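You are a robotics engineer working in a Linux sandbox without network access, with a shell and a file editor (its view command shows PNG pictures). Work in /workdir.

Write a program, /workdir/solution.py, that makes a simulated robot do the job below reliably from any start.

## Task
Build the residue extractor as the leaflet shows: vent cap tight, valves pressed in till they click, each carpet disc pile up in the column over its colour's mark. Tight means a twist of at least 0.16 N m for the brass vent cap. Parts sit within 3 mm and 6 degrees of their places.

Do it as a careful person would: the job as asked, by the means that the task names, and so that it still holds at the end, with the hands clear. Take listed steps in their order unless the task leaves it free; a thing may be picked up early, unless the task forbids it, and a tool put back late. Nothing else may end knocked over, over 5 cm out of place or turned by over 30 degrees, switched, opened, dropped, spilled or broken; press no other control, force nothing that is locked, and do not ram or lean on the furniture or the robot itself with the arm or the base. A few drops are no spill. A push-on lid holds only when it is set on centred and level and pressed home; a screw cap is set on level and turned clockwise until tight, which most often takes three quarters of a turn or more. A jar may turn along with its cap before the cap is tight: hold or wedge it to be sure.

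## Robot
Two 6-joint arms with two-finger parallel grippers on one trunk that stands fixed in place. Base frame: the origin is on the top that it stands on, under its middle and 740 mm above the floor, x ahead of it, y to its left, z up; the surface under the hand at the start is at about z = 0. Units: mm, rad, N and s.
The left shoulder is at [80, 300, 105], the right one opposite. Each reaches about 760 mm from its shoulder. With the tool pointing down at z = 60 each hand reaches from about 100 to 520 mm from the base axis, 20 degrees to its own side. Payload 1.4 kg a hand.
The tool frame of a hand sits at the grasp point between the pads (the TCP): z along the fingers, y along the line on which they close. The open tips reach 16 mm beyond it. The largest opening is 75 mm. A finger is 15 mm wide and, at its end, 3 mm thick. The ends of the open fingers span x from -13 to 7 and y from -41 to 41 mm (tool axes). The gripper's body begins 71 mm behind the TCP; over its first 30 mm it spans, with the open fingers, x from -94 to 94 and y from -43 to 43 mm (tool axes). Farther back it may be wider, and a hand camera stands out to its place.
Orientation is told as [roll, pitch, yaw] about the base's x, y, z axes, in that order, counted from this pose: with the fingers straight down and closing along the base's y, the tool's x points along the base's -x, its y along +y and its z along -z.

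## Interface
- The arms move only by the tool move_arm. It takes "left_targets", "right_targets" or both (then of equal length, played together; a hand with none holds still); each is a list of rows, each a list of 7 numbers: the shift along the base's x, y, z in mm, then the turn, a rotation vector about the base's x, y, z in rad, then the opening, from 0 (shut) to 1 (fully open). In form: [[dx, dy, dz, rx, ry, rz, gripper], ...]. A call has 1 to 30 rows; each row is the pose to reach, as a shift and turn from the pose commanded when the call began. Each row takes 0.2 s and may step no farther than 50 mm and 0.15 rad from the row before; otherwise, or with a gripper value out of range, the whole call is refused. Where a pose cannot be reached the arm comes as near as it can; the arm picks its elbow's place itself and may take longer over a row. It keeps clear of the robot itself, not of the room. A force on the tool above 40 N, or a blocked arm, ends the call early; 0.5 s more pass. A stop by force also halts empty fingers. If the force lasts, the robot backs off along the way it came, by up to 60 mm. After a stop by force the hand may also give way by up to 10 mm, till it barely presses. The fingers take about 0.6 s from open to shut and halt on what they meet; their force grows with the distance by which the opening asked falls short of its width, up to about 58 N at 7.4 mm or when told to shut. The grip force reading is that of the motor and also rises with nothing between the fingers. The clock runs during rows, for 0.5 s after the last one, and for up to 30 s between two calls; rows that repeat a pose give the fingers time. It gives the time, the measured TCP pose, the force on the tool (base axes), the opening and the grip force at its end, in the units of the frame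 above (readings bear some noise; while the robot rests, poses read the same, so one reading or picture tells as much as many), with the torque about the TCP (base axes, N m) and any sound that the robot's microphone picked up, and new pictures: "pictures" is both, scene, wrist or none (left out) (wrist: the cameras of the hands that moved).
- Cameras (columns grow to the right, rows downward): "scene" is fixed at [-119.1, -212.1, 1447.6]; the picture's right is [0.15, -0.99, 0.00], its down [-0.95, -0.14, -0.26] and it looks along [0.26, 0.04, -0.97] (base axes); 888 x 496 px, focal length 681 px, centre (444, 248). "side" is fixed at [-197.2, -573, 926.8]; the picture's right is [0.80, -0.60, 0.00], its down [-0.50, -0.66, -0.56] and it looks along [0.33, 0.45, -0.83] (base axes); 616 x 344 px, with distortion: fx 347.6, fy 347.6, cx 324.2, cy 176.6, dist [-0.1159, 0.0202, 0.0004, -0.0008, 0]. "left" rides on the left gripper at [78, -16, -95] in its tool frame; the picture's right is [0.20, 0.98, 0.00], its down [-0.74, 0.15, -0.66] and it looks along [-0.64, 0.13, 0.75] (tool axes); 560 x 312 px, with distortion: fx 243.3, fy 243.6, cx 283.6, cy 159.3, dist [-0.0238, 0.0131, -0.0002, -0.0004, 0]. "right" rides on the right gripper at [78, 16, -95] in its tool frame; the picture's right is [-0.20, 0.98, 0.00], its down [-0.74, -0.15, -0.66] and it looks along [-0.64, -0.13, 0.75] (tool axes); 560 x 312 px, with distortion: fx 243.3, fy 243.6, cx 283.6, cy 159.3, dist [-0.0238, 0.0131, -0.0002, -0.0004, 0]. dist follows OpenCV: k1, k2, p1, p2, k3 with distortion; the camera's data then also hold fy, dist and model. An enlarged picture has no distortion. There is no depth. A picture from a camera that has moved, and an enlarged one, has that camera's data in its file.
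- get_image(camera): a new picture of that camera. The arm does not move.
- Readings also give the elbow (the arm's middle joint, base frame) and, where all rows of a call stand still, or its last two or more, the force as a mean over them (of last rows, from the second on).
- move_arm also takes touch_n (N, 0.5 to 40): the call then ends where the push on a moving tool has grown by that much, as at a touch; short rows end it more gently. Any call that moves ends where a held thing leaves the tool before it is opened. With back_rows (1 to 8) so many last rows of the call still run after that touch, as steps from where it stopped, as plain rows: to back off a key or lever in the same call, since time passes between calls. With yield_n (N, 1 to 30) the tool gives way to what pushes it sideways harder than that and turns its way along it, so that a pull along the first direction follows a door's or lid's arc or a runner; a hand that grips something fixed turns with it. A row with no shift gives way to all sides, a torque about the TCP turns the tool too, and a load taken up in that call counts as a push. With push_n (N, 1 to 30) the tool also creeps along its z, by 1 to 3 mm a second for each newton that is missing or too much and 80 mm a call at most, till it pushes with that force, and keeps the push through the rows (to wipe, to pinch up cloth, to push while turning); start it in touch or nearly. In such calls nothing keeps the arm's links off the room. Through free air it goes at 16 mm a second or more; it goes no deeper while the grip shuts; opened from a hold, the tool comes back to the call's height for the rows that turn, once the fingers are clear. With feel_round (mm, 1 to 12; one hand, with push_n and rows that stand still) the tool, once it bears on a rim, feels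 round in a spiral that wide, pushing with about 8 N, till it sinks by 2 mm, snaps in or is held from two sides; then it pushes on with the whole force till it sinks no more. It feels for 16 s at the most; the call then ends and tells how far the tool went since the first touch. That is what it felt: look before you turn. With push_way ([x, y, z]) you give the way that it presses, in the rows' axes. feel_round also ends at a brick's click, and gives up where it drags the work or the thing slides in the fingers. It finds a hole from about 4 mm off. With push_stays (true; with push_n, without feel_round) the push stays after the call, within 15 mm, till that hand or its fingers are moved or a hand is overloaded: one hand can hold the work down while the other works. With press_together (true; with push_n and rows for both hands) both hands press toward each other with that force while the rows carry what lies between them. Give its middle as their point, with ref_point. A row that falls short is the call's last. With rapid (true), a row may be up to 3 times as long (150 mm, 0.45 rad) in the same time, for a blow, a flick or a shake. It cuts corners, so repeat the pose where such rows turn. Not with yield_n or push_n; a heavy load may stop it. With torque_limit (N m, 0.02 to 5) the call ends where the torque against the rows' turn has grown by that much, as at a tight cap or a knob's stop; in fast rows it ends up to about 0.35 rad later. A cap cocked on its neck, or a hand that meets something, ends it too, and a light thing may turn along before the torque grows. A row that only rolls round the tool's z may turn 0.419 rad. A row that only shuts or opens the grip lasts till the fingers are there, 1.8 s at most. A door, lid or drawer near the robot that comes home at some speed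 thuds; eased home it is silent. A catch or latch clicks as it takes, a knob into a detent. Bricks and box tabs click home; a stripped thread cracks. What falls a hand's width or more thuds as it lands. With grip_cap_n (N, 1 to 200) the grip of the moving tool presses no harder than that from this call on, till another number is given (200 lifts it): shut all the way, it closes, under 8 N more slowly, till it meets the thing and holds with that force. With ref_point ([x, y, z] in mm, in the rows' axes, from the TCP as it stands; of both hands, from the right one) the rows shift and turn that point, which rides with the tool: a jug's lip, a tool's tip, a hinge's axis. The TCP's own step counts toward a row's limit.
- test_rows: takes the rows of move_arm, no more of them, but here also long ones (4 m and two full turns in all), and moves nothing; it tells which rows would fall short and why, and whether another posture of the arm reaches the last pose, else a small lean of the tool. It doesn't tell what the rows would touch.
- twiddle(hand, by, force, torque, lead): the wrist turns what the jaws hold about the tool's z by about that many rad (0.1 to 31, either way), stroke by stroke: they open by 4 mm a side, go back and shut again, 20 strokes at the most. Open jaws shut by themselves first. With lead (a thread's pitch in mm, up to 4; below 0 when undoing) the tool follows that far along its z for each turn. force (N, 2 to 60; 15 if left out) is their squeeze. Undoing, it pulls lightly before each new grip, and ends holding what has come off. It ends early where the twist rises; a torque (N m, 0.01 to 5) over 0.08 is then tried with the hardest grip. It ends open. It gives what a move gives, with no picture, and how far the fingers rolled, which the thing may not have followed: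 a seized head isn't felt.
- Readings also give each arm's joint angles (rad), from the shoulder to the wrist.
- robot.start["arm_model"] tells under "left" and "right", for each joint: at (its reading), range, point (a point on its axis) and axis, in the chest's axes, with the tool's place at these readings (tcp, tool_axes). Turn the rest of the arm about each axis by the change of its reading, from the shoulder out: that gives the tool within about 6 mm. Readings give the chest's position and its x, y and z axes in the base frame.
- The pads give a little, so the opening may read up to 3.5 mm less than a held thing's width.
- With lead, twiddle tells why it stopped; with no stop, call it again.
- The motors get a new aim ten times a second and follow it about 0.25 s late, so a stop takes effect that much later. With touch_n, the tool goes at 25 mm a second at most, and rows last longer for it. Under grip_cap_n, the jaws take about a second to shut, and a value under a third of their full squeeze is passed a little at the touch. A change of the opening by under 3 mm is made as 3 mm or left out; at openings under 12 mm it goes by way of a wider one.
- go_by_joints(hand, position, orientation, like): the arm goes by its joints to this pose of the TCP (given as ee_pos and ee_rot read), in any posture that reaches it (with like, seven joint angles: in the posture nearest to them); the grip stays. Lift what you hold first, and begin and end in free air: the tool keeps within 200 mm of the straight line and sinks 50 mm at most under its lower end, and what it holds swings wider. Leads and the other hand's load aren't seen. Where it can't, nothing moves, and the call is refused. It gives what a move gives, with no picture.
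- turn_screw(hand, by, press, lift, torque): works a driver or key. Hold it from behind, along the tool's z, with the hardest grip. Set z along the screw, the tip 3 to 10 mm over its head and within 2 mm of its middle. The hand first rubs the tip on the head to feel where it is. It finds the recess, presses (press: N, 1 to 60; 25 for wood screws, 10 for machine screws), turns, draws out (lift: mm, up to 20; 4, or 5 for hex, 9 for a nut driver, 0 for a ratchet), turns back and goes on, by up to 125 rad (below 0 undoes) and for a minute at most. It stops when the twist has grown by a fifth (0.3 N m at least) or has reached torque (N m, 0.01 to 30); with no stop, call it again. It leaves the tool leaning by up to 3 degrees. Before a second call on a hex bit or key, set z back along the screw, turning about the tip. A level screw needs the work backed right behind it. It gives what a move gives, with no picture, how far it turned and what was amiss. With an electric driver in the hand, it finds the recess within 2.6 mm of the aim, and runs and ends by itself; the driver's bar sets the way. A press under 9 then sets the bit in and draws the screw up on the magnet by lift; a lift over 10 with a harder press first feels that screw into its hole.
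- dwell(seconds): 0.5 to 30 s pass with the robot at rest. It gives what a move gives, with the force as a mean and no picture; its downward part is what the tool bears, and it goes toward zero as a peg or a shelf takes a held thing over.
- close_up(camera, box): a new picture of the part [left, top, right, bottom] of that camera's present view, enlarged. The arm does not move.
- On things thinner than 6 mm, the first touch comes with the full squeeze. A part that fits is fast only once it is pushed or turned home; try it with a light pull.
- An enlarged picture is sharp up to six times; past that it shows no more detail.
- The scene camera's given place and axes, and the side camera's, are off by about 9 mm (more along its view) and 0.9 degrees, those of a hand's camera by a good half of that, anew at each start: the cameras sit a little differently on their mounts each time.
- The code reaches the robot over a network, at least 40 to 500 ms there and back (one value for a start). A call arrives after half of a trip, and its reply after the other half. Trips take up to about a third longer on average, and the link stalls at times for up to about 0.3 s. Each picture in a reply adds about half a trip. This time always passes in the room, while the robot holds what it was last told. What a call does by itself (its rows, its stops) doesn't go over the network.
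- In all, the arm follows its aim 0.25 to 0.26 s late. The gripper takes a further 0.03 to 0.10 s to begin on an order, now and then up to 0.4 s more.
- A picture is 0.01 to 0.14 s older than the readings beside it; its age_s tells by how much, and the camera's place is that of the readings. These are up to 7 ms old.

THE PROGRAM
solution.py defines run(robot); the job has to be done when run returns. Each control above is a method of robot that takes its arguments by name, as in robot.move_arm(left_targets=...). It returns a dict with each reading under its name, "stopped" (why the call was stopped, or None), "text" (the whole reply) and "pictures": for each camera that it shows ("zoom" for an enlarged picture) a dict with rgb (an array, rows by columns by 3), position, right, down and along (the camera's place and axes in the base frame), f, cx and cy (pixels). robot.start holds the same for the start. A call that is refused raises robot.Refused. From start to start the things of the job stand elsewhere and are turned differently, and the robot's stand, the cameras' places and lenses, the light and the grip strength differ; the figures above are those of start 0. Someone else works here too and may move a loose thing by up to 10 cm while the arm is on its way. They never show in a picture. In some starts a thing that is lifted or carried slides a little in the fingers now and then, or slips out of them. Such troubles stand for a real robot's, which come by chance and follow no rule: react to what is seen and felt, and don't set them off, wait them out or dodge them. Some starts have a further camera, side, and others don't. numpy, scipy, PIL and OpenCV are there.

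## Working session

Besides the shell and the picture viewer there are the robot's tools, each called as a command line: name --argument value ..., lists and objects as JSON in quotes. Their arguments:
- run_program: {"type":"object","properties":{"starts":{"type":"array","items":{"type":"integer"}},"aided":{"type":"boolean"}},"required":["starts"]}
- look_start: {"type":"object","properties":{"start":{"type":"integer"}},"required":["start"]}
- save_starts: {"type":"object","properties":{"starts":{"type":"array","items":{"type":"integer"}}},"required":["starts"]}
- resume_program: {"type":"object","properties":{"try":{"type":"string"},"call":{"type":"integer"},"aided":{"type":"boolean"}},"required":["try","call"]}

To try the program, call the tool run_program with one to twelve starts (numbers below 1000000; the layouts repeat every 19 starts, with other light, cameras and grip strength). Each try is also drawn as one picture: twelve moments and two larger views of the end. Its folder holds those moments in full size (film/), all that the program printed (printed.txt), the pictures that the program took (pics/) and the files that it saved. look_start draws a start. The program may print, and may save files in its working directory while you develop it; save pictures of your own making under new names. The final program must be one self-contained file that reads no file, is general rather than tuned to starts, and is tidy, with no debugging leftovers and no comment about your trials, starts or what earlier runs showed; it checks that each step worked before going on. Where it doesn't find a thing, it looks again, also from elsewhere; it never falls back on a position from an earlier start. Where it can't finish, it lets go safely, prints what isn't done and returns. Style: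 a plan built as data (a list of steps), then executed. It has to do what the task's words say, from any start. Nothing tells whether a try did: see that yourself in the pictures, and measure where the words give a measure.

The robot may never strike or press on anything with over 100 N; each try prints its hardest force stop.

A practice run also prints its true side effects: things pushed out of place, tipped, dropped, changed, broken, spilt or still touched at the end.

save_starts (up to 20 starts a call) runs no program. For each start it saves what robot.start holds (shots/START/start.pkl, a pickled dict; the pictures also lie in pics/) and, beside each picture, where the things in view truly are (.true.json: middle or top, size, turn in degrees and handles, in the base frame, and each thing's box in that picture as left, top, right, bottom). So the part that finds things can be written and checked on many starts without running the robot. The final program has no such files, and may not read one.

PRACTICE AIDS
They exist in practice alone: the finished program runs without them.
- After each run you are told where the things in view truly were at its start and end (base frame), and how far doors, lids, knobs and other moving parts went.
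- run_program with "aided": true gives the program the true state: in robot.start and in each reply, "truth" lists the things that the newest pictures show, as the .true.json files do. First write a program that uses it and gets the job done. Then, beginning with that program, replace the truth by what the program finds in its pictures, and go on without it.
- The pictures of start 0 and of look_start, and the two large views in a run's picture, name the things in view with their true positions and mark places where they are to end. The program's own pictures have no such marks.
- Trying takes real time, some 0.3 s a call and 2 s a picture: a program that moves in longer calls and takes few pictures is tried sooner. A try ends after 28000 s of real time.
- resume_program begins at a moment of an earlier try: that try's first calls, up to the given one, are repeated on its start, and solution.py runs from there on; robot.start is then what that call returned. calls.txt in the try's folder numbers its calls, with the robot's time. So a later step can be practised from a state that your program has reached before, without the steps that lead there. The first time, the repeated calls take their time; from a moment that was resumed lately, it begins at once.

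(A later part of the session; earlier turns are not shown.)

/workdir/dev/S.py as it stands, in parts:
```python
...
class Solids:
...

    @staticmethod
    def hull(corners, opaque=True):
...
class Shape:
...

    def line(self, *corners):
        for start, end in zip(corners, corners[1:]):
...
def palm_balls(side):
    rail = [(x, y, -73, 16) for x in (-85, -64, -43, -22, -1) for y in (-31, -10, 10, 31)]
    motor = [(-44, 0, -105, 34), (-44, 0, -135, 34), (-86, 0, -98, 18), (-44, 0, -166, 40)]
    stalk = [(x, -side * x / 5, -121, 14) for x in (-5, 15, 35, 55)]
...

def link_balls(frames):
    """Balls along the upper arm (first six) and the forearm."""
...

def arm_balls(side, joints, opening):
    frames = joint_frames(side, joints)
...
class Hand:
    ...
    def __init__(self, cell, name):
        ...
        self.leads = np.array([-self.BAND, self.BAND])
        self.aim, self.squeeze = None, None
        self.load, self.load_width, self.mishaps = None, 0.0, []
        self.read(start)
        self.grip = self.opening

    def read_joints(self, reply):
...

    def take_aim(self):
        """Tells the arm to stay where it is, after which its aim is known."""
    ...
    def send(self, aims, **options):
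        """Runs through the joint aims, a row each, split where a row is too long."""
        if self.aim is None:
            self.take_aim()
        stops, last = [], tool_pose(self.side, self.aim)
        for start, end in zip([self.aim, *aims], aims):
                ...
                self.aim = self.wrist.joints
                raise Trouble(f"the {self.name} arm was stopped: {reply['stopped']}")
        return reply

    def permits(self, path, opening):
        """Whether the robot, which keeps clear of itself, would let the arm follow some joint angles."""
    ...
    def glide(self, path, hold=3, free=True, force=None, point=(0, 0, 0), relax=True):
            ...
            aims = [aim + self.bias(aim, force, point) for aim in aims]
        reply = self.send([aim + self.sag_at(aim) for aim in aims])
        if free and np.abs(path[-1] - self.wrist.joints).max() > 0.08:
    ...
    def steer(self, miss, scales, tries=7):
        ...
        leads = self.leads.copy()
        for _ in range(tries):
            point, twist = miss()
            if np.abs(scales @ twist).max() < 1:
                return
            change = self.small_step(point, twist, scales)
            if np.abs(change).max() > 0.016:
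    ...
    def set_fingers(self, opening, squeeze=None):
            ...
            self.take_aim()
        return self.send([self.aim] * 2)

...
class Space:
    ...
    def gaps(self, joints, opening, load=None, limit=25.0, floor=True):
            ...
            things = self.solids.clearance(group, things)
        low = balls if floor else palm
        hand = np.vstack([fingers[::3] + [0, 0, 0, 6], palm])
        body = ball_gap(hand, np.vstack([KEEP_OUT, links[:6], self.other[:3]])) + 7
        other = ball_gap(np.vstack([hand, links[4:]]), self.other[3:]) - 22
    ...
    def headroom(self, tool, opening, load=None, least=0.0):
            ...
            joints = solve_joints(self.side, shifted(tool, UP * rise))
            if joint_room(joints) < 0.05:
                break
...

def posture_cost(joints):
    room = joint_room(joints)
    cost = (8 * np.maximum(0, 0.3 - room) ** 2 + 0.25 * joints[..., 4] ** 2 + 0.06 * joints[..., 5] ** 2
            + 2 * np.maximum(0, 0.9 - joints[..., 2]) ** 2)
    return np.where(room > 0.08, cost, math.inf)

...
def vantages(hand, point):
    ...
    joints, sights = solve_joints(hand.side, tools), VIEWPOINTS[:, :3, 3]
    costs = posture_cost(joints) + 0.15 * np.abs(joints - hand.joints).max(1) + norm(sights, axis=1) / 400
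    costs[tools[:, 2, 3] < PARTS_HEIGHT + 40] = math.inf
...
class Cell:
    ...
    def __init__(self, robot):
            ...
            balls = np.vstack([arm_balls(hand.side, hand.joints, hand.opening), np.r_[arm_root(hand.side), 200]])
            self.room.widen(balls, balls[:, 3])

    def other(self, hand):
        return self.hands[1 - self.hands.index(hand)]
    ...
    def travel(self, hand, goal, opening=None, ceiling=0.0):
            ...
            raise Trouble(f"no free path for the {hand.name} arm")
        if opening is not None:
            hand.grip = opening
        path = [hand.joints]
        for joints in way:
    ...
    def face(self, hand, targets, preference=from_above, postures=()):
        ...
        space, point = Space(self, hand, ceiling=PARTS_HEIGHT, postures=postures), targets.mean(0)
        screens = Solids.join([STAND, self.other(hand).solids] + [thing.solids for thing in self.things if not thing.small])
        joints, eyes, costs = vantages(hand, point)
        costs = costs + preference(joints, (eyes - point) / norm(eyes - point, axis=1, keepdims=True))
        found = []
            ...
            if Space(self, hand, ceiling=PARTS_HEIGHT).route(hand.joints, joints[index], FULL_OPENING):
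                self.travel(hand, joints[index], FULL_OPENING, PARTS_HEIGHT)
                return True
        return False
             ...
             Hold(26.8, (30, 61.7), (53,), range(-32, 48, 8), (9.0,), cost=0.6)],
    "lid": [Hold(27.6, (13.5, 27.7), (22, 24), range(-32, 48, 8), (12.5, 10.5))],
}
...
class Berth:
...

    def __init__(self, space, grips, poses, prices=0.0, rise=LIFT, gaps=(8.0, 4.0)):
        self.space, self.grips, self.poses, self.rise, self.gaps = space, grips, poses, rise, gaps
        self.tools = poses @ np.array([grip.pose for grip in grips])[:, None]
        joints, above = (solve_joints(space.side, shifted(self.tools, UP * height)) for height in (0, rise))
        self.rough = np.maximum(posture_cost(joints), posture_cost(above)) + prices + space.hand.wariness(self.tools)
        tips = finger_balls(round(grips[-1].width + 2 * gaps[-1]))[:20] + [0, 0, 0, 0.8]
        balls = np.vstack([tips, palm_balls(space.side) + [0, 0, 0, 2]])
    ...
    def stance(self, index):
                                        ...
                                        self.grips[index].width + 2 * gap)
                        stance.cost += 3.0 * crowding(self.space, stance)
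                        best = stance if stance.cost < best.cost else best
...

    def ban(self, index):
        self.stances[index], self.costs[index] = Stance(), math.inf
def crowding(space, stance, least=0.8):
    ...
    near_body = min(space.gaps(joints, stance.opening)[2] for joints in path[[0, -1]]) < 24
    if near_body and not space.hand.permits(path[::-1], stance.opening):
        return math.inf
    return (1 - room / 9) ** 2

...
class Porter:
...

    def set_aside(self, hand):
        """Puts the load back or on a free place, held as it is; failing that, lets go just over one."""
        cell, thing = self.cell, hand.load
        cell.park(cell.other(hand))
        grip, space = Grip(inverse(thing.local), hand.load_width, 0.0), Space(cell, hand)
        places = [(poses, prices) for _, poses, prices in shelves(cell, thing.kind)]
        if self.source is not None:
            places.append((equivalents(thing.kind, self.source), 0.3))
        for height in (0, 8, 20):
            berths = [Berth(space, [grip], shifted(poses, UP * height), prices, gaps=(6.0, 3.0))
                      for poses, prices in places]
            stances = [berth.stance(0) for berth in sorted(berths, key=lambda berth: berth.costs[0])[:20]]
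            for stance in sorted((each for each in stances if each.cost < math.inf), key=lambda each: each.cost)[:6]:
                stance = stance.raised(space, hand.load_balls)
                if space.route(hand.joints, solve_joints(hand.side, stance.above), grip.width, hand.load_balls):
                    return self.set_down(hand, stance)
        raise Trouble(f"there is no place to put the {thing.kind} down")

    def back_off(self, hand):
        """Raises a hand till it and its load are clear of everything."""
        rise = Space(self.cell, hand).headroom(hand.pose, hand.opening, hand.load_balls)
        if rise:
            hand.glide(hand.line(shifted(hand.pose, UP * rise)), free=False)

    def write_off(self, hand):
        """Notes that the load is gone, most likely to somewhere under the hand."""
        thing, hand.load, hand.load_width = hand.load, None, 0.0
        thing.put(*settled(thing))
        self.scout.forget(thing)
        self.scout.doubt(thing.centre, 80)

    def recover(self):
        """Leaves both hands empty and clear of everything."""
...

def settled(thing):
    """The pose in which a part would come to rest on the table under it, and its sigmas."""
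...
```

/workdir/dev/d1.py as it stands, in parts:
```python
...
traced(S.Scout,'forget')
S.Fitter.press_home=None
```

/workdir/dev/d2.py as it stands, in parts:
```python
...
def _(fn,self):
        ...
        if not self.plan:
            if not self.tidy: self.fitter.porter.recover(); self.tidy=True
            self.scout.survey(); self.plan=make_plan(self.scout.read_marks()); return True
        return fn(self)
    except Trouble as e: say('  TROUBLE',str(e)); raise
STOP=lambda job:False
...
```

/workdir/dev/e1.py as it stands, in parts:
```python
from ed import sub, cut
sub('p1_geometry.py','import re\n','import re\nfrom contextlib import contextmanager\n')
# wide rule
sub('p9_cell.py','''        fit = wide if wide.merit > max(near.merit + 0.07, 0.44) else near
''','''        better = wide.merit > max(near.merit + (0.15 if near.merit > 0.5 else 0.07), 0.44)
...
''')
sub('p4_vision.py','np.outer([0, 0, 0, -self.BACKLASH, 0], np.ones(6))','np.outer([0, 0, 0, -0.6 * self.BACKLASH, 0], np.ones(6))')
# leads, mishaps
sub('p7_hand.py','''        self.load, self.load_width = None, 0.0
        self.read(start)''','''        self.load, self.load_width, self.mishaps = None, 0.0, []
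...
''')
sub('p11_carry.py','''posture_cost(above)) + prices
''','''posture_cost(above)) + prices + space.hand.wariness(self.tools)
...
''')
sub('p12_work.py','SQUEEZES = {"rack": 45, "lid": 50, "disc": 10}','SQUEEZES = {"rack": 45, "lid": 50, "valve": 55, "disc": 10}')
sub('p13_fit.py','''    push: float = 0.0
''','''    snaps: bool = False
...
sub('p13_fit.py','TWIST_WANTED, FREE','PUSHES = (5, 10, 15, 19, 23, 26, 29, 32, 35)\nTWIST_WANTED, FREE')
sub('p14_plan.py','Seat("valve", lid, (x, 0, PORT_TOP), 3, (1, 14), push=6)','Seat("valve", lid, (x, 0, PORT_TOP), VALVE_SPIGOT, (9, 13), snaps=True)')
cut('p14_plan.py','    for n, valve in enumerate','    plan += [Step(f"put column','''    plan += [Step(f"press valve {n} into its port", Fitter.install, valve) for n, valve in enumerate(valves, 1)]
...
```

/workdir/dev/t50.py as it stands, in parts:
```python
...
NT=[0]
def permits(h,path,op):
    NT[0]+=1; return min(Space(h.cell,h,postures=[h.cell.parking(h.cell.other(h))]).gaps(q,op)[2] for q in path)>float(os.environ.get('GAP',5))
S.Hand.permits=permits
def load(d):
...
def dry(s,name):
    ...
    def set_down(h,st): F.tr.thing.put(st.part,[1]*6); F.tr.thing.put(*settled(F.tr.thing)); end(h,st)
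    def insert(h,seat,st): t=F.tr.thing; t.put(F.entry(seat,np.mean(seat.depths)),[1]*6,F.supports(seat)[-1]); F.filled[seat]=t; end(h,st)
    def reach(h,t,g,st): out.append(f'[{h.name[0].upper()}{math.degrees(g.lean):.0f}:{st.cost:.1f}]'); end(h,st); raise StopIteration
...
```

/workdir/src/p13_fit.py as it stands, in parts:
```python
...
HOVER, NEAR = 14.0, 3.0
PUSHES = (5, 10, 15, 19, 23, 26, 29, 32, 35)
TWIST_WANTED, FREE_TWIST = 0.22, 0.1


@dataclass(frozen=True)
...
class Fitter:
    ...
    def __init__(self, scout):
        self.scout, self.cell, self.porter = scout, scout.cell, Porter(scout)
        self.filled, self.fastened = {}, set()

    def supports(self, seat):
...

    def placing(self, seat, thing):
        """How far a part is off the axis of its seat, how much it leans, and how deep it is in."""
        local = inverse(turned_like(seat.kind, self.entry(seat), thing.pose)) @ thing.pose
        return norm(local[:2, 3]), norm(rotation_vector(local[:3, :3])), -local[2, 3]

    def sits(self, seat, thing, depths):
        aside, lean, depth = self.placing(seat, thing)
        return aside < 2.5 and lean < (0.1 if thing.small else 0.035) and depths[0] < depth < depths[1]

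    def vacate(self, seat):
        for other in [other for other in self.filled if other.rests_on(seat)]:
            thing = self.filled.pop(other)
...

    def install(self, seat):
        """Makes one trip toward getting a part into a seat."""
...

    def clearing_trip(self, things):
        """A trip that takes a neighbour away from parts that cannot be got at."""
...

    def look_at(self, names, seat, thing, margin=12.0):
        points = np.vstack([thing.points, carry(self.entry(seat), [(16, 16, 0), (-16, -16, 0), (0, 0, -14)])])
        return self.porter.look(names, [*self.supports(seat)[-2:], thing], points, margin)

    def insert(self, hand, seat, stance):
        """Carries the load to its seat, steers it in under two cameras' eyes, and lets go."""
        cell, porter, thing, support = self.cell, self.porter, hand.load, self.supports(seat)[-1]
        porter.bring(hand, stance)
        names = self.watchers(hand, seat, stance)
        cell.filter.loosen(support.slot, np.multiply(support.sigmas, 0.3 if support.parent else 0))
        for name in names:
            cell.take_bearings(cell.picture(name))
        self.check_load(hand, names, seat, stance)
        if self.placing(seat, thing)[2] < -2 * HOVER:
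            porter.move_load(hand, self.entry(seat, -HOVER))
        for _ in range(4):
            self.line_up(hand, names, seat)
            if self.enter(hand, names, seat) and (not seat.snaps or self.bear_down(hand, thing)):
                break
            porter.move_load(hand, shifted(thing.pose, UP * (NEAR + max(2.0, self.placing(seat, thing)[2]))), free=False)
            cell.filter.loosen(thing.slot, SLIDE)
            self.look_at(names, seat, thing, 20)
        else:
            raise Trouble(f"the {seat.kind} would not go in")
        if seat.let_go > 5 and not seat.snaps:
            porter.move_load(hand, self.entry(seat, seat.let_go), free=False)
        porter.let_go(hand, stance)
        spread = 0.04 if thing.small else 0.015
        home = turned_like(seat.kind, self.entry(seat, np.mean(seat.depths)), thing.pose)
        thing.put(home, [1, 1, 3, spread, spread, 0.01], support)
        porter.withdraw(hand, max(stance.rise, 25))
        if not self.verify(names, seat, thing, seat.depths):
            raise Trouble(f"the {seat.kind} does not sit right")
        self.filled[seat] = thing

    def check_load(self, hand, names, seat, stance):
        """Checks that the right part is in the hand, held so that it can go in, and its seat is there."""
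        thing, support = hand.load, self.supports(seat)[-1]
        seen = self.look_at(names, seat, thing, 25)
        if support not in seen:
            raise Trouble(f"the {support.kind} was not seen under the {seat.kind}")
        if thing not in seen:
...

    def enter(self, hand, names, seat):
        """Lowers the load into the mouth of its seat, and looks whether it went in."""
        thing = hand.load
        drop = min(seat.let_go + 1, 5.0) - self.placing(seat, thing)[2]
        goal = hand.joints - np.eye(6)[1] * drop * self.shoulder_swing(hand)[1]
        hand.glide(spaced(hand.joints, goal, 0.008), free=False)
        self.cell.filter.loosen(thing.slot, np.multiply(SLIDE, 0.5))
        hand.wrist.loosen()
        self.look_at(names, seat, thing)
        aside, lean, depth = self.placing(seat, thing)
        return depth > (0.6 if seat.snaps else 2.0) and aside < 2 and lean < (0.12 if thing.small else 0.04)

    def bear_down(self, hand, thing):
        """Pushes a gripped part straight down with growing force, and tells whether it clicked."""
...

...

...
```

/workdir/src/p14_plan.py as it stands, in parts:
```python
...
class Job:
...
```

View /workdir/v/a.png

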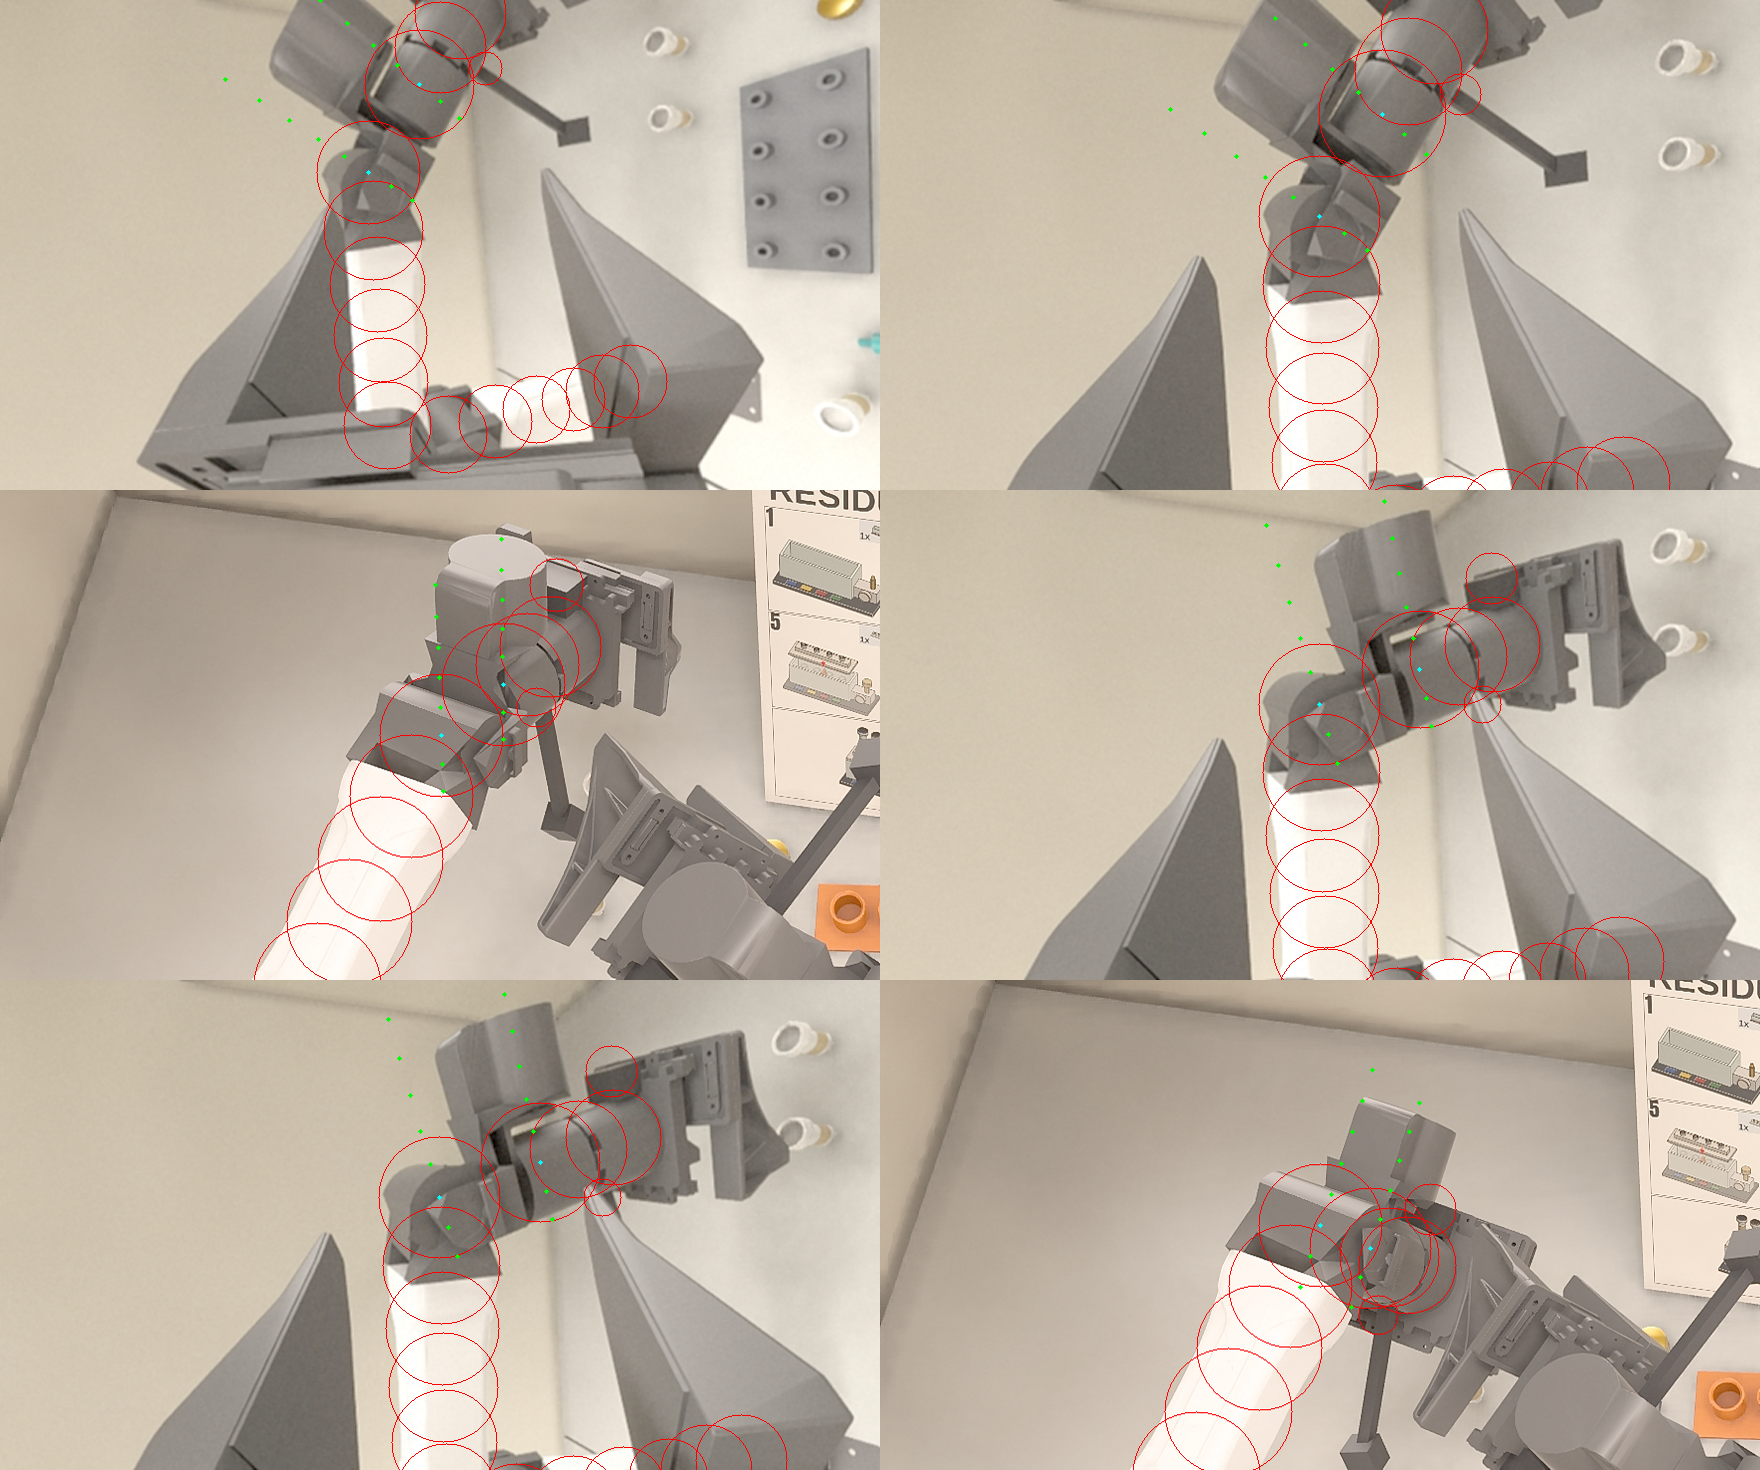

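```bash
cd /workdir; cp dev/wrapper_keep.py solution.py; rm -rf src_bak3; cp -r src src_bak3; cd dev; python - <<'E'
from ed import sub,cut
# body
sub('p5_body.py','(-86, 0, -98, 18)','(-86, 0, -103, 20)')
cut('p5_body.py','def link_balls','def arm_balls','''UPPER_ARM = np.array([(0, 0, 0, 48), (-4, 0, 50, 46)] + [(-4, 0, z, 38) for z in np.linspace(100, 264, 4)])
FOREARM = np.array([(-60, 0, z, 38) for z in np.linspace(30, 245, 6)])
WRIST_MOTOR = np.array([(x, y, z, 19.0) for x in (-54, -77)
                        for y, z in ((0, 87), (15, 77), (-15, 77), (12, 58), (-12, 58), (0, 44))])


def link_balls(frames):
    """Balls along the upper arm (first six), the forearm and the motor beside the wrist."""
    return np.vstack([carry_balls(pose, balls) for pose, balls in zip(frames[1:], (UPPER_ARM, FOREARM, WRIST_MOTOR))])


''')
sub('p1_geometry.py','from contextlib import contextmanager','from contextlib import contextmanager, suppress')
sub('p1_geometry.py','def joint_room(joints):','''def within_stops(joints):
    return np.clip(joints, JOINT_LOW + 0.004, JOINT_HIGH - 0.004)


def joint_room(joints):''')
cut('p4_vision.py','    def terms(self, joints):','    def reading_for','''    def terms(self, joints):
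        away = joints - self.USUAL
        return np.stack(np.broadcast_arrays(1.0, np.sin(away), 1 - np.cos(away), self.play, 1.0), axis=-2)

    def error_at(self, joints):
        return (self.weights * self.terms(joints)).sum(-2)

''')
# hand
cut('p7_hand.py','    def take_aim(self):','        stops, last','''    def room(self, joints):
        """How far true joint angles, or their readings, are from the nearest stop."""
        return np.minimum(joint_room(joints), joint_room(self.wrist.reading_for(joints)))

    def take_aim(self):
        """Tells the arm to stay where it is, after which its aim is known."""
        self.aim = a, b, c, d, e, f = within_stops(self.rest_aim)
        pose = tool_pose(self.side, self.aim)
        angles = Rotation.from_matrix(pose[:3, :3] @ FINGERS_DOWN).as_euler("xyz")
        posture = np.array([-self.side * a, b, 0, c, d, np.pi / 2 - self.side * e, -self.side * f])
        with suppress(Trouble):
            self.cell.call("go_by_joints", hand=self.name, position=pose[:3, 3].tolist(),
                           orientation=angles.tolist(), like=posture.tolist())

    def send(self, aims, **options):
        """Runs through the joint aims, a row each, split where a row is too long."""
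        aims = within_stops(aims)
''')
sub('p7_hand.py','self.aim, self.squeeze = None, None','self.squeeze = None')
sub('p7_hand.py','        self.grip = self.opening\n','        self.aim, self.grip = self.wrist.joints, self.opening\n')
cut('p7_hand.py','    def permits','    @staticmethod','''    def objection(self, path, opening):
        """How the robot, which keeps clear of itself, takes some joint angles:
        0 if they are free, 0.5 if they leave no play at their end, infinite if it won't follow them."""
        path = [self.wrist.reading_for(joints) for joints in path[-12:]]
        aloft = np.r_[path[0][0], 0.0, 1.3, 1.0, 0.0, path[0][5]]
        lead_in = [*np.linspace(self.aim, aloft, 7)[1:], *np.linspace(aloft, path[0], 7)[1:-1]]
        poses = [tool_pose(self.side, joints) for joints in lead_in + path]
        play = [shifted(poses[-1], (x, y, -3)) for x, y in ((7, 0), (0, 7), (-7, 0), (0, -7))]
        rows = [self.row(tool_pose(self.side, self.aim), pose, opening) for pose in poses + play]
        short = re.search(r"fall short: row ([\\d, ]+)", self.cell.call("test_rows", **{self.name + "_targets": rows})["text"])
        rows = [int(row) for row in re.findall(r"\\d+", short[1])] if short else []
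        return max([0.0] + [math.inf if row <= len(poses) else 0.5 for row in rows if row > len(lead_in)])

''')
cut('p7_hand.py','        reply = self.send([aim + self.sag_at(aim) for aim in aims])','    def line','''        aims = [aim + self.sag_at(aim) for aim in aims]
        self.send(aims)
        miss = path[-1] - self.wrist.joints
        if free and np.abs(miss).max() > 0.04:
            self.take_aim()
            self.send([*spaced(self.aim, aims[-2], 0.05), aims[-2], aims[-1]])
            if np.abs(path[-1] - self.wrist.joints).max() > 0.05:
                self.take_aim()
                raise Trouble(f"the {self.name} arm did not get where it was sent")
        elif free and hold >= 3 and np.abs(miss).max() < 0.03:
            self.learn(way, 0.45 * np.clip(miss, -0.012, 0.012))

''')
sub('p7_hand.py','''        for _ in range(tries):
            point, twist = miss()
            if np.abs(scales @ twist).max() < 1:
                return
''','''        for attempt in range(tries):
            point, twist = miss()
            if np.abs(scales @ twist).max() < 1:
                return
            if attempt == 4 and np.abs(scales @ twist).max() > 4:
                self.leads = leads.copy()
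                self.take_aim()
''')
sub('p7_hand.py','''        if self.aim is None:
            self.take_aim()
        return self.send([self.aim] * 2)''','''        self.send([self.aim] * 2)''')
sub('p7_hand.py','''                raise Trouble(f"the {self.name} arm was stopped: {reply['stopped']}")
        return reply
''','''                raise Trouble(f"the {self.name} arm was stopped: {reply['stopped']}")
''')
# planner
sub('p8_planner.py','low = balls if floor else palm','low = balls if floor else np.vstack([palm, links[5:]])')
sub('p8_planner.py','body = ball_gap(hand, np.vstack([KEEP_OUT, links[:6], self.other[:3]])) + 7',
 'body = 7 + min(ball_gap(hand, np.vstack([KEEP_OUT, links[:6], self.other[:3]])), ball_gap(links[5:], KEEP_OUT))')
sub('p8_planner.py','if joint_room(joints) < 0.05:','if self.hand.room(joints) < 0.04:')
sub('p8_planner.py','''def posture_cost(joints):
    room = joint_room(joints)''','''def posture_cost(hand, joints):
    room = hand.room(joints)''')
sub('p8_planner.py','room > 0.08','room > 0.06')
sub('p8_planner.py','costs = posture_cost(joints) + 0.15 * np.abs(joints - hand.joints).max(1) + norm(sights, axis=1) / 400',
 '''costs = (posture_cost(hand, joints) + hand.wariness(tools) + 0.15 * np.abs(joints - hand.joints).max(1)
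             + norm(sights, axis=1) / 400)''')
# cell
sub('p9_cell.py','''        if opening is not None:
            hand.grip = opening
''','''        hand.take_aim()
        if opening is not None:
            hand.grip = opening
''')
sub('p9_cell.py','''        screens = Solids.join([STAND, self.other(hand).solids] + [thing.solids for thing in self.things if not thing.small])
''','''        screens = Solids.join([STAND, self.other(hand).solids] + [
            thing.solids for thing in self.things if not thing.small or norm(thing.centre[:2] - point[:2]) > 25])
''')
sub('p9_cell.py','''                self.travel(hand, joints[index], FULL_OPENING, PARTS_HEIGHT)
''','''                with hand.trying(tool_pose(hand.side, joints[index])):
                    self.travel(hand, joints[index], FULL_OPENING, PARTS_HEIGHT)
''')
sub('p9_cell.py','''            self.room.widen(balls, balls[:, 3])
''','''            self.room.widen(balls, balls[:, 3])
            hand.take_aim()
''')
# carry
sub('p11_carry.py','rise=LIFT, gaps=(8.0, 4.0)):\n        self.space, self.grips, self.poses, self.rise, self.gaps = space, grips, poses, rise, gaps',
 'rise=LIFT, gaps=(8.0, 4.0), push=0.0):\n        self.space, self.grips, self.poses, self.rise, self.gaps, self.push = space, grips, poses, rise, gaps, push')
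sub('p11_carry.py','''        self.rough = np.maximum(posture_cost(joints), posture_cost(above)) + prices + space.hand.wariness(self.tools)
''','''        self.rough = np.maximum(posture_cost(space.hand, joints), posture_cost(space.hand, above))
        self.rough += prices + space.hand.wariness(self.tools)
''')
sub('p11_carry.py','stance.cost += 3.0 * crowding(self.space, stance)','stance.cost += 3.0 * crowding(self.space, stance) + 2.5 * self.is_cramped(stance)')
sub('p11_carry.py','''    def ban(self, index):''','''    def is_cramped(self, stance):
        """Whether the aim for the downward push would lie beyond a stop or in the robot's body."""
        if not self.push:
            return False
        joints = solve_joints(self.space.side, stance.tool)
        aim = joints + self.space.hand.bias(joints, -UP * self.push, carry(inverse(stance.tool), stance.part[:3, 3]))
        return joint_room(aim) < 0 or self.space.gaps(aim, stance.opening)[2] < 10

    def ban(self, index):''')
sub('p11_carry.py','''    if near_body and not space.hand.permits(path[::-1], stance.opening):
        return math.inf
    return (1 - room / 9) ** 2''','''    return (1 - room / 9) ** 2 + (space.hand.objection(path[::-1], stance.opening) if near_body else 0.0)''')
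sub('p11_carry.py','(13.5, 27.7), (22, 24)','(LID_PLATE, LID_RIDGE), (22.5, 24.5)')
# work
cut('p12_work.py','    def set_aside','    def write_off','''    def set_aside(self, hand):
        """Puts the load back or on a free place, held as it is; failing that, lets go just over one."""
        cell, thing = self.cell, hand.load
        cell.park(cell.other(hand))
        grip, space = Grip(inverse(thing.local), hand.load_width, 0.0), Space(cell, hand)
        places = [(poses, prices) for _, poses, prices in shelves(cell, thing.kind)]
        if self.source is not None:
            places.append((equivalents(thing.kind, self.source), 0.3))
        depth = max(FINGER_TIP, (hand.load_balls[:, 2] + hand.load_balls[:, 3]).max())
        hanging = [turn(2, yaw) @ frame(UP * depth, FINGERS_DOWN) @ thing.local for yaw in np.arange(0, 6.2, 0.524)]
        anyhow = [(shifted(np.array(hanging), spot), 0.0) for spot in free_spots(cell, thing.kind)]
        for options, height in ((places, 0), (places, 8), (places, 20), (anyhow, 3), (anyhow, 30)):
            berths = [Berth(space, [grip], shifted(poses, UP * height), prices, gaps=(6.0, 3.0))
                      for poses, prices in options]
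            stances = [berth.stance(0) for berth in sorted(berths, key=lambda berth: berth.costs[0])[:20]]
            for stance in sorted((each for each in stances if each.cost < math.inf), key=lambda each: each.cost)[:6]:
                stance = stance.raised(space, hand.load_balls)
                if space.route(hand.joints, solve_joints(hand.side, stance.above), grip.width, hand.load_balls):
                    with hand.trying(stance.tool):
                        return self.set_down(hand, stance)
        raise Trouble(f"there is no place to put the {thing.kind} down")

    def back_off(self, hand):
        """Raises a hand till it and its load are clear of everything."""
        rise = Space(self.cell, hand).headroom(hand.pose, hand.opening, hand.load_balls)
        if rise:
            hand.glide(hand.line(shifted(hand.pose, UP * rise)), free=False)

''')
cut('p12_work.py','    def recover','def settled','''    def recover(self, failures=0):
        """Leaves both hands empty and parked. The more often that has failed, the less choosy it is."""
        for hand in self.cell.hands:
            hand.take_aim()
            hand.wrist.loosen()
            if hand.load:
                hand.set_fingers(0 if failures < 4 else hand.load_width + 12)
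            if hand.load and (hand.grip or hand.opening < max(hand.load_width - 6, 2)):
                self.write_off(hand)
            if not hand.load and hand.grip == 0:
                hand.set_fingers(hand.opening + 12)
            if failures == 2:
                hand.glide(spaced(hand.joints, hand.joints - np.eye(6)[1] * 0.15, 0.03), free=False)
            self.back_off(hand)
        for hand in self.cell.hands:
            if hand.load:
                self.set_aside(hand)
        for hand in self.cell.hands * 2:
            with suppress(Trouble):
                self.cell.park(hand)


''')
E
python build.py; grep -n "permits\|posture_cost\|aim is None\|aim = None" S.py
```

```text
1501:def posture_cost(hand, joints):
1519:    costs = (posture_cost(hand, joints) + hand.wariness(tools) + 0.15 * np.abs(joints - hand.joints).max(1)
2164:        self.rough = np.maximum(posture_cost(space.hand, joints), posture_cost(space.hand, above))
2749:                score = count * np.pi / 24 - penalty - posture_cost(joints[first:first + count]).mean()
```

```bash
cd /workdir/dev; python - <<'E'
from ed import sub,cut
f='p13_fit.py'
sub(f,'PUSHES = (5, 10, 15, 19, 23, 26, 29, 32, 35)\n','USUAL_PUSH, HARDEST_PUSH = 22.0, 32.0\n')
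sub(f,'''        self.filled, self.fastened = {}, set()
''','''        self.filled, self.fastened, self.doubted = {}, set(), None
''')
cut(f,'    def placing','    def vacate','''    def placing(self, seat, thing):
        """How far a part is off the middle of its seat's mouth, how much it leans, and how deep it is in."""
        local = inverse(turned_like(seat.kind, self.entry(seat), thing.pose)) @ thing.pose
        at_mouth = carry(local, UP * np.clip(-local[2, 3], 0, 12))
        return norm(at_mouth[:2]), norm(rotation_vector(local[:3, :3])), -local[2, 3]

    def sits(self, seat, thing, depths):
        aside, lean, depth = self.placing(seat, thing)
        return aside < 2.5 and lean < MOST_LEAN.get(thing.kind, 0.1) and depths[0] < depth < depths[1]

''')
sub(f,'TWIST_WANTED, FREE_TWIST = 0.22, 0.1\n','TWIST_WANTED, FREE_TWIST = 0.22, 0.1\nMOST_LEAN = {"rack": 0.035, "lid": 0.035, "valve": 0.2, "disc": 0.2}\n')
cut(f,'    def install','    def clearing_trip','''    def audit(self):
        """Looks, from the top down, whether the parts under a doubted seat still sit."""
        while self.doubted in self.filled and not self.verify(self.doubted, self.filled[self.doubted]):
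            self.vacate(self.doubted)
            self.doubted = self.doubted.on
        self.doubted = None

    def install(self, seat):
        """Makes one trip toward getting a part into a seat."""
        if not self.candidates(seat):
            self.scout.complete()
        things = self.candidates(seat)
        if not things:
            raise Trouble(f"no {seat.kind} was found")
        if things[0].parent and self.verify(seat, things[0]):
            self.filled[seat] = things[0]
        if seat in self.filled or things[0] not in self.cell.things:
            return
        relay = Relay(self.cell, things, partial(self.berth_at, seat))
        trip = relay.first_trip() or self.clearing_trip(things)
        with trip.hand.trying(trip.take.tool):
            self.porter.pick(trip)
        with trip.hand.trying(trip.put.tool):
            if trip.final:
                self.insert(trip.hand, seat, trip.put)
            else:
                self.porter.set_down(trip.hand, trip.put)

    def berth_at(self, seat, space, grips):
        """The ways to hold a part in its seat. The best have the wrist over it and its foot in sight."""
        poses = equivalents(seat.kind, self.entry(seat, seat.let_go))
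        in_tank = max(0.0, carry(self.supports(seat)[0].pose, UP * TANK_RIM)[2] - self.entry(seat)[2, 3])
        prices = [[(3.0 if seat.snaps else 0.6) * max(0.0, (grip.lever / 240) ** 2 - 0.35)
                   + 3.0 * (seat.snaps and grip.lean > 1.6)] for grip in grips]
        return Berth(space, grips, poses, prices, seat.let_go + HOVER + in_tank, (5.0, 2.5), USUAL_PUSH * seat.snaps)

''')
cut(f,'    def look_at','    def check_load','''    def look_at(self, names, seat, thing, margin=12.0):
        """Fits a part and what it goes into in enlarged pictures, and returns what was seen."""
        points = np.vstack([thing.points, carry(self.entry(seat), [(16, 16, 0), (-16, -16, 0), (0, 0, -14)])])
        supports = self.supports(seat)
        return self.porter.look(names, [*supports[-2 if supports[-1].small else -1:], thing], points, margin)

    def look_afresh(self, hand, names, seat, thing, slide):
        """Looks at a part after it has touched its seat, which may have bent the arm and shifted it."""
        self.cell.filter.loosen(thing.slot, np.multiply(SLIDE, slide))
        hand.wrist.loosen()
        self.look_at(names, seat, thing, 16)
        return self.placing(seat, thing)

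    def insert(self, hand, seat, stance):
        """Carries the load to its seat, steers it in under two cameras' eyes, and lets go."""
        cell, porter, thing, support = self.cell, self.porter, hand.load, self.supports(seat)[-1]
        porter.bring(hand, stance)
        names = self.watchers(hand, seat, stance)
        cell.filter.loosen(support.slot, np.multiply(support.sigmas, 0.3 if support.parent else 0))
        for name in names:
            cell.take_bearings(cell.picture(name))
        self.check_load(hand, names, seat, stance)
        if self.placing(seat, thing)[2] < -2 * HOVER:
            porter.move_load(hand, self.entry(seat, -HOVER))
        for _ in range(4):
            self.line_up(hand, names, seat)
            if self.enter(hand, names, seat):
                break
            hand.take_aim()
            porter.move_load(hand, shifted(thing.pose, UP * (NEAR + max(2.0, self.placing(seat, thing)[2]))), free=False)
            for name in names:
                cell.take_bearings(cell.picture(name))
            self.look_afresh(hand, names, seat, thing, 1.0)
        else:
            raise Trouble(f"the {seat.kind} would not go in")
        if seat.let_go > 5 and not seat.snaps:
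            porter.move_load(hand, self.entry(seat, seat.let_go), free=False)
        porter.let_go(hand, stance)
        self.leave(hand, names, seat, thing, stance)

    def leave(self, hand, names, seat, thing, stance):
        """Draws the open hand off a part in its seat, and looks whether that sits."""
        depth = seat.let_go if seat in self.fastened else np.mean(seat.depths)
        spread = 0.04 if thing.small else 0.015
        home = turned_like(seat.kind, self.entry(seat, depth), thing.pose)
        thing.put(home, [1, 1, 3, spread, spread, 0.01], self.supports(seat)[-1])
        self.filled.pop(seat, None)
        self.porter.withdraw(hand, max(stance.rise, 25))
        if not self.verify(seat, thing, names):
            self.fastened.discard(seat)
            raise Trouble(f"the {seat.kind} does not sit right")
        self.filled[seat] = thing

''')
sub(f,'''        if support not in seen:
            raise Trouble''','''        if not {support, thing} <= seen:
            for each in self.cell.hands:
                each.wrist.loosen()
            self.cell.filter.loosen(thing.slot, np.multiply(SLIDE, 2))
            seen |= self.look_at(names, seat, thing, 50)
        if support not in seen:
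            self.doubted = seat.on
            raise Trouble''')
cut(f,'    def enter','    def best_stroke','''    def enter(self, hand, names, seat):
        """Lowers the load into the mouth of its seat, pushes it on if it has to snap in, and tells whether it is in."""
        thing = hand.load
        drop = min(seat.let_go + 1, 5.0) - self.placing(seat, thing)[2]
        goal = hand.joints - np.eye(6)[1] * drop * self.shoulder_swing(hand)[1]
        hand.glide(spaced(hand.joints, goal, 0.008), free=False)
        aside, lean, depth = self.look_afresh(hand, names, seat, thing, 0.5)
        if seat.snaps and depth > 0.3 and aside < 2.5 and lean < 0.15:
            if self.bear_down(hand, thing):
                self.fastened.add(seat)
                return True
            aside, lean, depth = self.look_afresh(hand, names, seat, thing, 1.0)
        return depth > 2.0 and aside < 2 + seat.snaps and lean < max(0.04, 1.2 * MOST_LEAN.get(thing.kind, 0.1) * thing.small)

    def bear_down(self, hand, thing):
        """Pushes a gripped part straight down with growing force, and tells whether it clicked.
        The push ends early if the part goes down too easily or off to the side."""
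        cell, start, shift, force = self.cell, hand.pose, np.zeros(3), 0.0
        foot, cell.sounds = carry(inverse(start), thing.pose[:3, 3]), ""
        give = joint_twists(hand.side, hand.joints, start[:3, 3])[:3] @ hand.bias(hand.joints, UP, foot)
        with suppress(Trouble):
            while force < HARDEST_PUSH and shift[2] > -8 - 0.8 * force and norm(shift[:2]) < 10:
                clicked, force = cell.heard_click(), force + min(3.0, 20 / norm(give))
                goal = solve_joints(hand.side, shifted(start, UP * (shift[2] - 1)))
                hand.glide([goal], hold=2, free=False, force=-UP * force, point=foot, relax=False)
                shift = carry(hand.pose, foot) - carry(start, foot)
                if clicked:
                    break
        hand.take_aim()
        return cell.heard_click()

    def press_home(self, seat):
        """Takes a fresh grip on a valve that stands in its port, and pushes till it clicks."""
        cell, porter, thing, grips = self.cell, self.porter, self.filled[seat], grips_of(seat.kind)
        options = []
        for hand in cell.hands:
            berth = self.berth_at(seat, Space(cell, hand, [thing], postures=[cell.parking(cell.other(hand))]), grips)
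            options += [(berth.stance(index).cost + grips[index].cost, hand, grips[index], berth.stance(index))
                        for index in np.argsort(berth.costs)[:12]]
        cost, hand, grip, stance = min(options, key=lambda option: option[0])
        if cost == math.inf:
            raise Trouble(f"no hand can press the {seat.kind}")
        with hand.trying(stance.tool):
            porter.reach(hand, thing, grip, stance)
            porter.pinch(hand, thing, grip, SQUEEZES[seat.kind])
            if self.bear_down(hand, thing):
                self.fastened.add(seat)
            hand.set_fingers(stance.opening)
            self.leave(hand, [hand.name], seat, thing, stance)
            if seat not in self.fastened and not self.verify(seat, thing, depths=(seat.let_go - 0.6, seat.depths[1])):
                self.verify(seat, thing) or self.vacate(seat)
                raise Trouble(f"the {seat.kind} has not clicked")
        self.fastened.add(seat)

    def verify(self, seat, thing, names=(), depths=None):
        """Looks, if need be from other sides, whether a part sits in its seat."""
        cell, seen = self.cell, False
        for attempt in range(3 if names else 2):
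            if attempt or not names:
                hand = self.scout.visit(thing.centre, thing.sights[-3:])
                names = [hand.name] if hand else cell.fixed
                cell.filter.loosen(thing.slot, [0.5, 0.5, 2, 0.02, 0.02, 0.005])
            if thing in self.look_at(names, seat, thing, 20):
                seen = True
                if self.sits(seat, thing, depths or seat.depths):
                    return True
        if not seen and thing in cell.things:
            self.scout.forget(thing)
        return False

''')
sub(f,'posture_cost(joints[first:first + count])','posture_cost(hand, joints[first:first + count])')
sub(f,'self.verify([hand.name], seat, cap, (9.5, 13))','self.verify(seat, cap, [hand.name], (9.5, 13))')
sub('p9_cell.py','''    def picture(self''','''    def heard_click(self):
        return bool(re.search("snap|click", self.sounds))

    def picture(self''')
f='p14_plan.py'
sub(f,'VALVE_SPIGOT, (9, 13), snaps=True','VALVE_SPIGOT, (1.5, 13), snaps=True')
sub(f,'13, (10.5, 15.5))','13, (11.5, 16.5))')
sub(f,'3.5, (9, 14), pile','3.5, (6.5, 11.5), pile')
sub(f,'''    plan += [Step(f"press valve {n} into its port", Fitter.install, valve) for n, valve in enumerate(valves, 1)]
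''','''    for n, valve in enumerate(valves, 1):
        plan += [Step(f"set valve {n} into its port", Fitter.install, valve),
                 Step(f"press valve {n} in till it clicks", Fitter.press_home, valve)]
''')
sub(f,'''self.plan, self.tries, self.troubles, self.tidy = [], {}, 0, True''','''self.plan, self.tries, self.troubles, self.untidy = [], {}, 0, 0''')
sub(f,'''        if not self.tidy:
            self.fitter.porter.recover()
            self.tidy = True
''','''        if self.untidy:
            self.fitter.porter.recover(self.untidy - 1)
            self.untidy = 0
''')
sub(f,'''        if self.scout.unsettled:''','''        self.fitter.audit()
        if self.scout.unsettled:''')
sub(f,'self.troubles, self.tidy = self.troubles + 1, False','self.troubles, self.untidy = self.troubles + 1, self.untidy + 1')
cut(f,'        for action in','        left = ','''        for failures in range(5):
            with suppress(Trouble):
                self.fitter.porter.recover(failures)
                break
''')
sub('/workdir/dev/d2.py','''            if not self.tidy: self.fitter.porter.recover(); self.tidy=True''','''            if self.untidy: self.fitter.porter.recover(self.untidy-1); self.untidy=0''')
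sub('/workdir/dev/d2.py','S.Fitter.press_home=None\n','') if 'press_home=None' in open('/workdir/dev/d2.py').read() else None
sub('/workdir/dev/d1.py','S.Fitter.press_home=None\n','') if 'press_home=None' in open('/workdir/dev/d1.py').read() else None
sub('/workdir/dev/t50.py',"def permits(h,path,op):\n    NT[0]+=1; return min(Space(h.cell,h,postures=[h.cell.parking(h.cell.other(h))]).gaps(q,op)[2] for q in path)>float(os.environ.get('GAP',5))\nS.Hand.permits=permits",
 "def permits(h,path,op):\n    NT[0]+=1; return 0 if min(Space(h.cell,h,postures=[h.cell.parking(h.cell.other(h))]).gaps(q,op)[2] for q in path)>float(os.environ.get('GAP',5)) else math.inf\nS.Hand.objection=permits")
sub('/workdir/dev/t50.py',"F.filled[seat]=t; end(h,st)","F.filled[seat]=t; end(h,st); seat.snaps and F.fastened.add(seat)")
E
python build.py; grep -n "press_home" d1.py d2.py; ls -d ../runs/02[0-4]* | tr '\n' ' '; ls ../runs/*/scout.pkl | wc -l
```

```text
../runs/020_start0 ../runs/021_start0 ../runs/021_start1 ../runs/021_start2 ../runs/021_start3 ../runs/021_start4 ../runs/021_start5 ../runs/022_start0 ../runs/022_start1 ../runs/022_start10 ../runs/022_start2 ../runs/022_start3 ../runs/022_start4 ../runs/022_start8 ../runs/022_start9 ../runs/023_start214 ../runs/023_start222 ../runs/023_start224 ../runs/023_start225 ../runs/024_start228 ../runs/024_start229 ../runs/024_start231 ../runs/024_start232 ../runs/024_start234 ../runs/024_start235 ../runs/024_start236 ../runs/024_start237 ../runs/024_start238 ../runs/024_start239 ../runs/024_start242 ../runs/024_start245 18
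```

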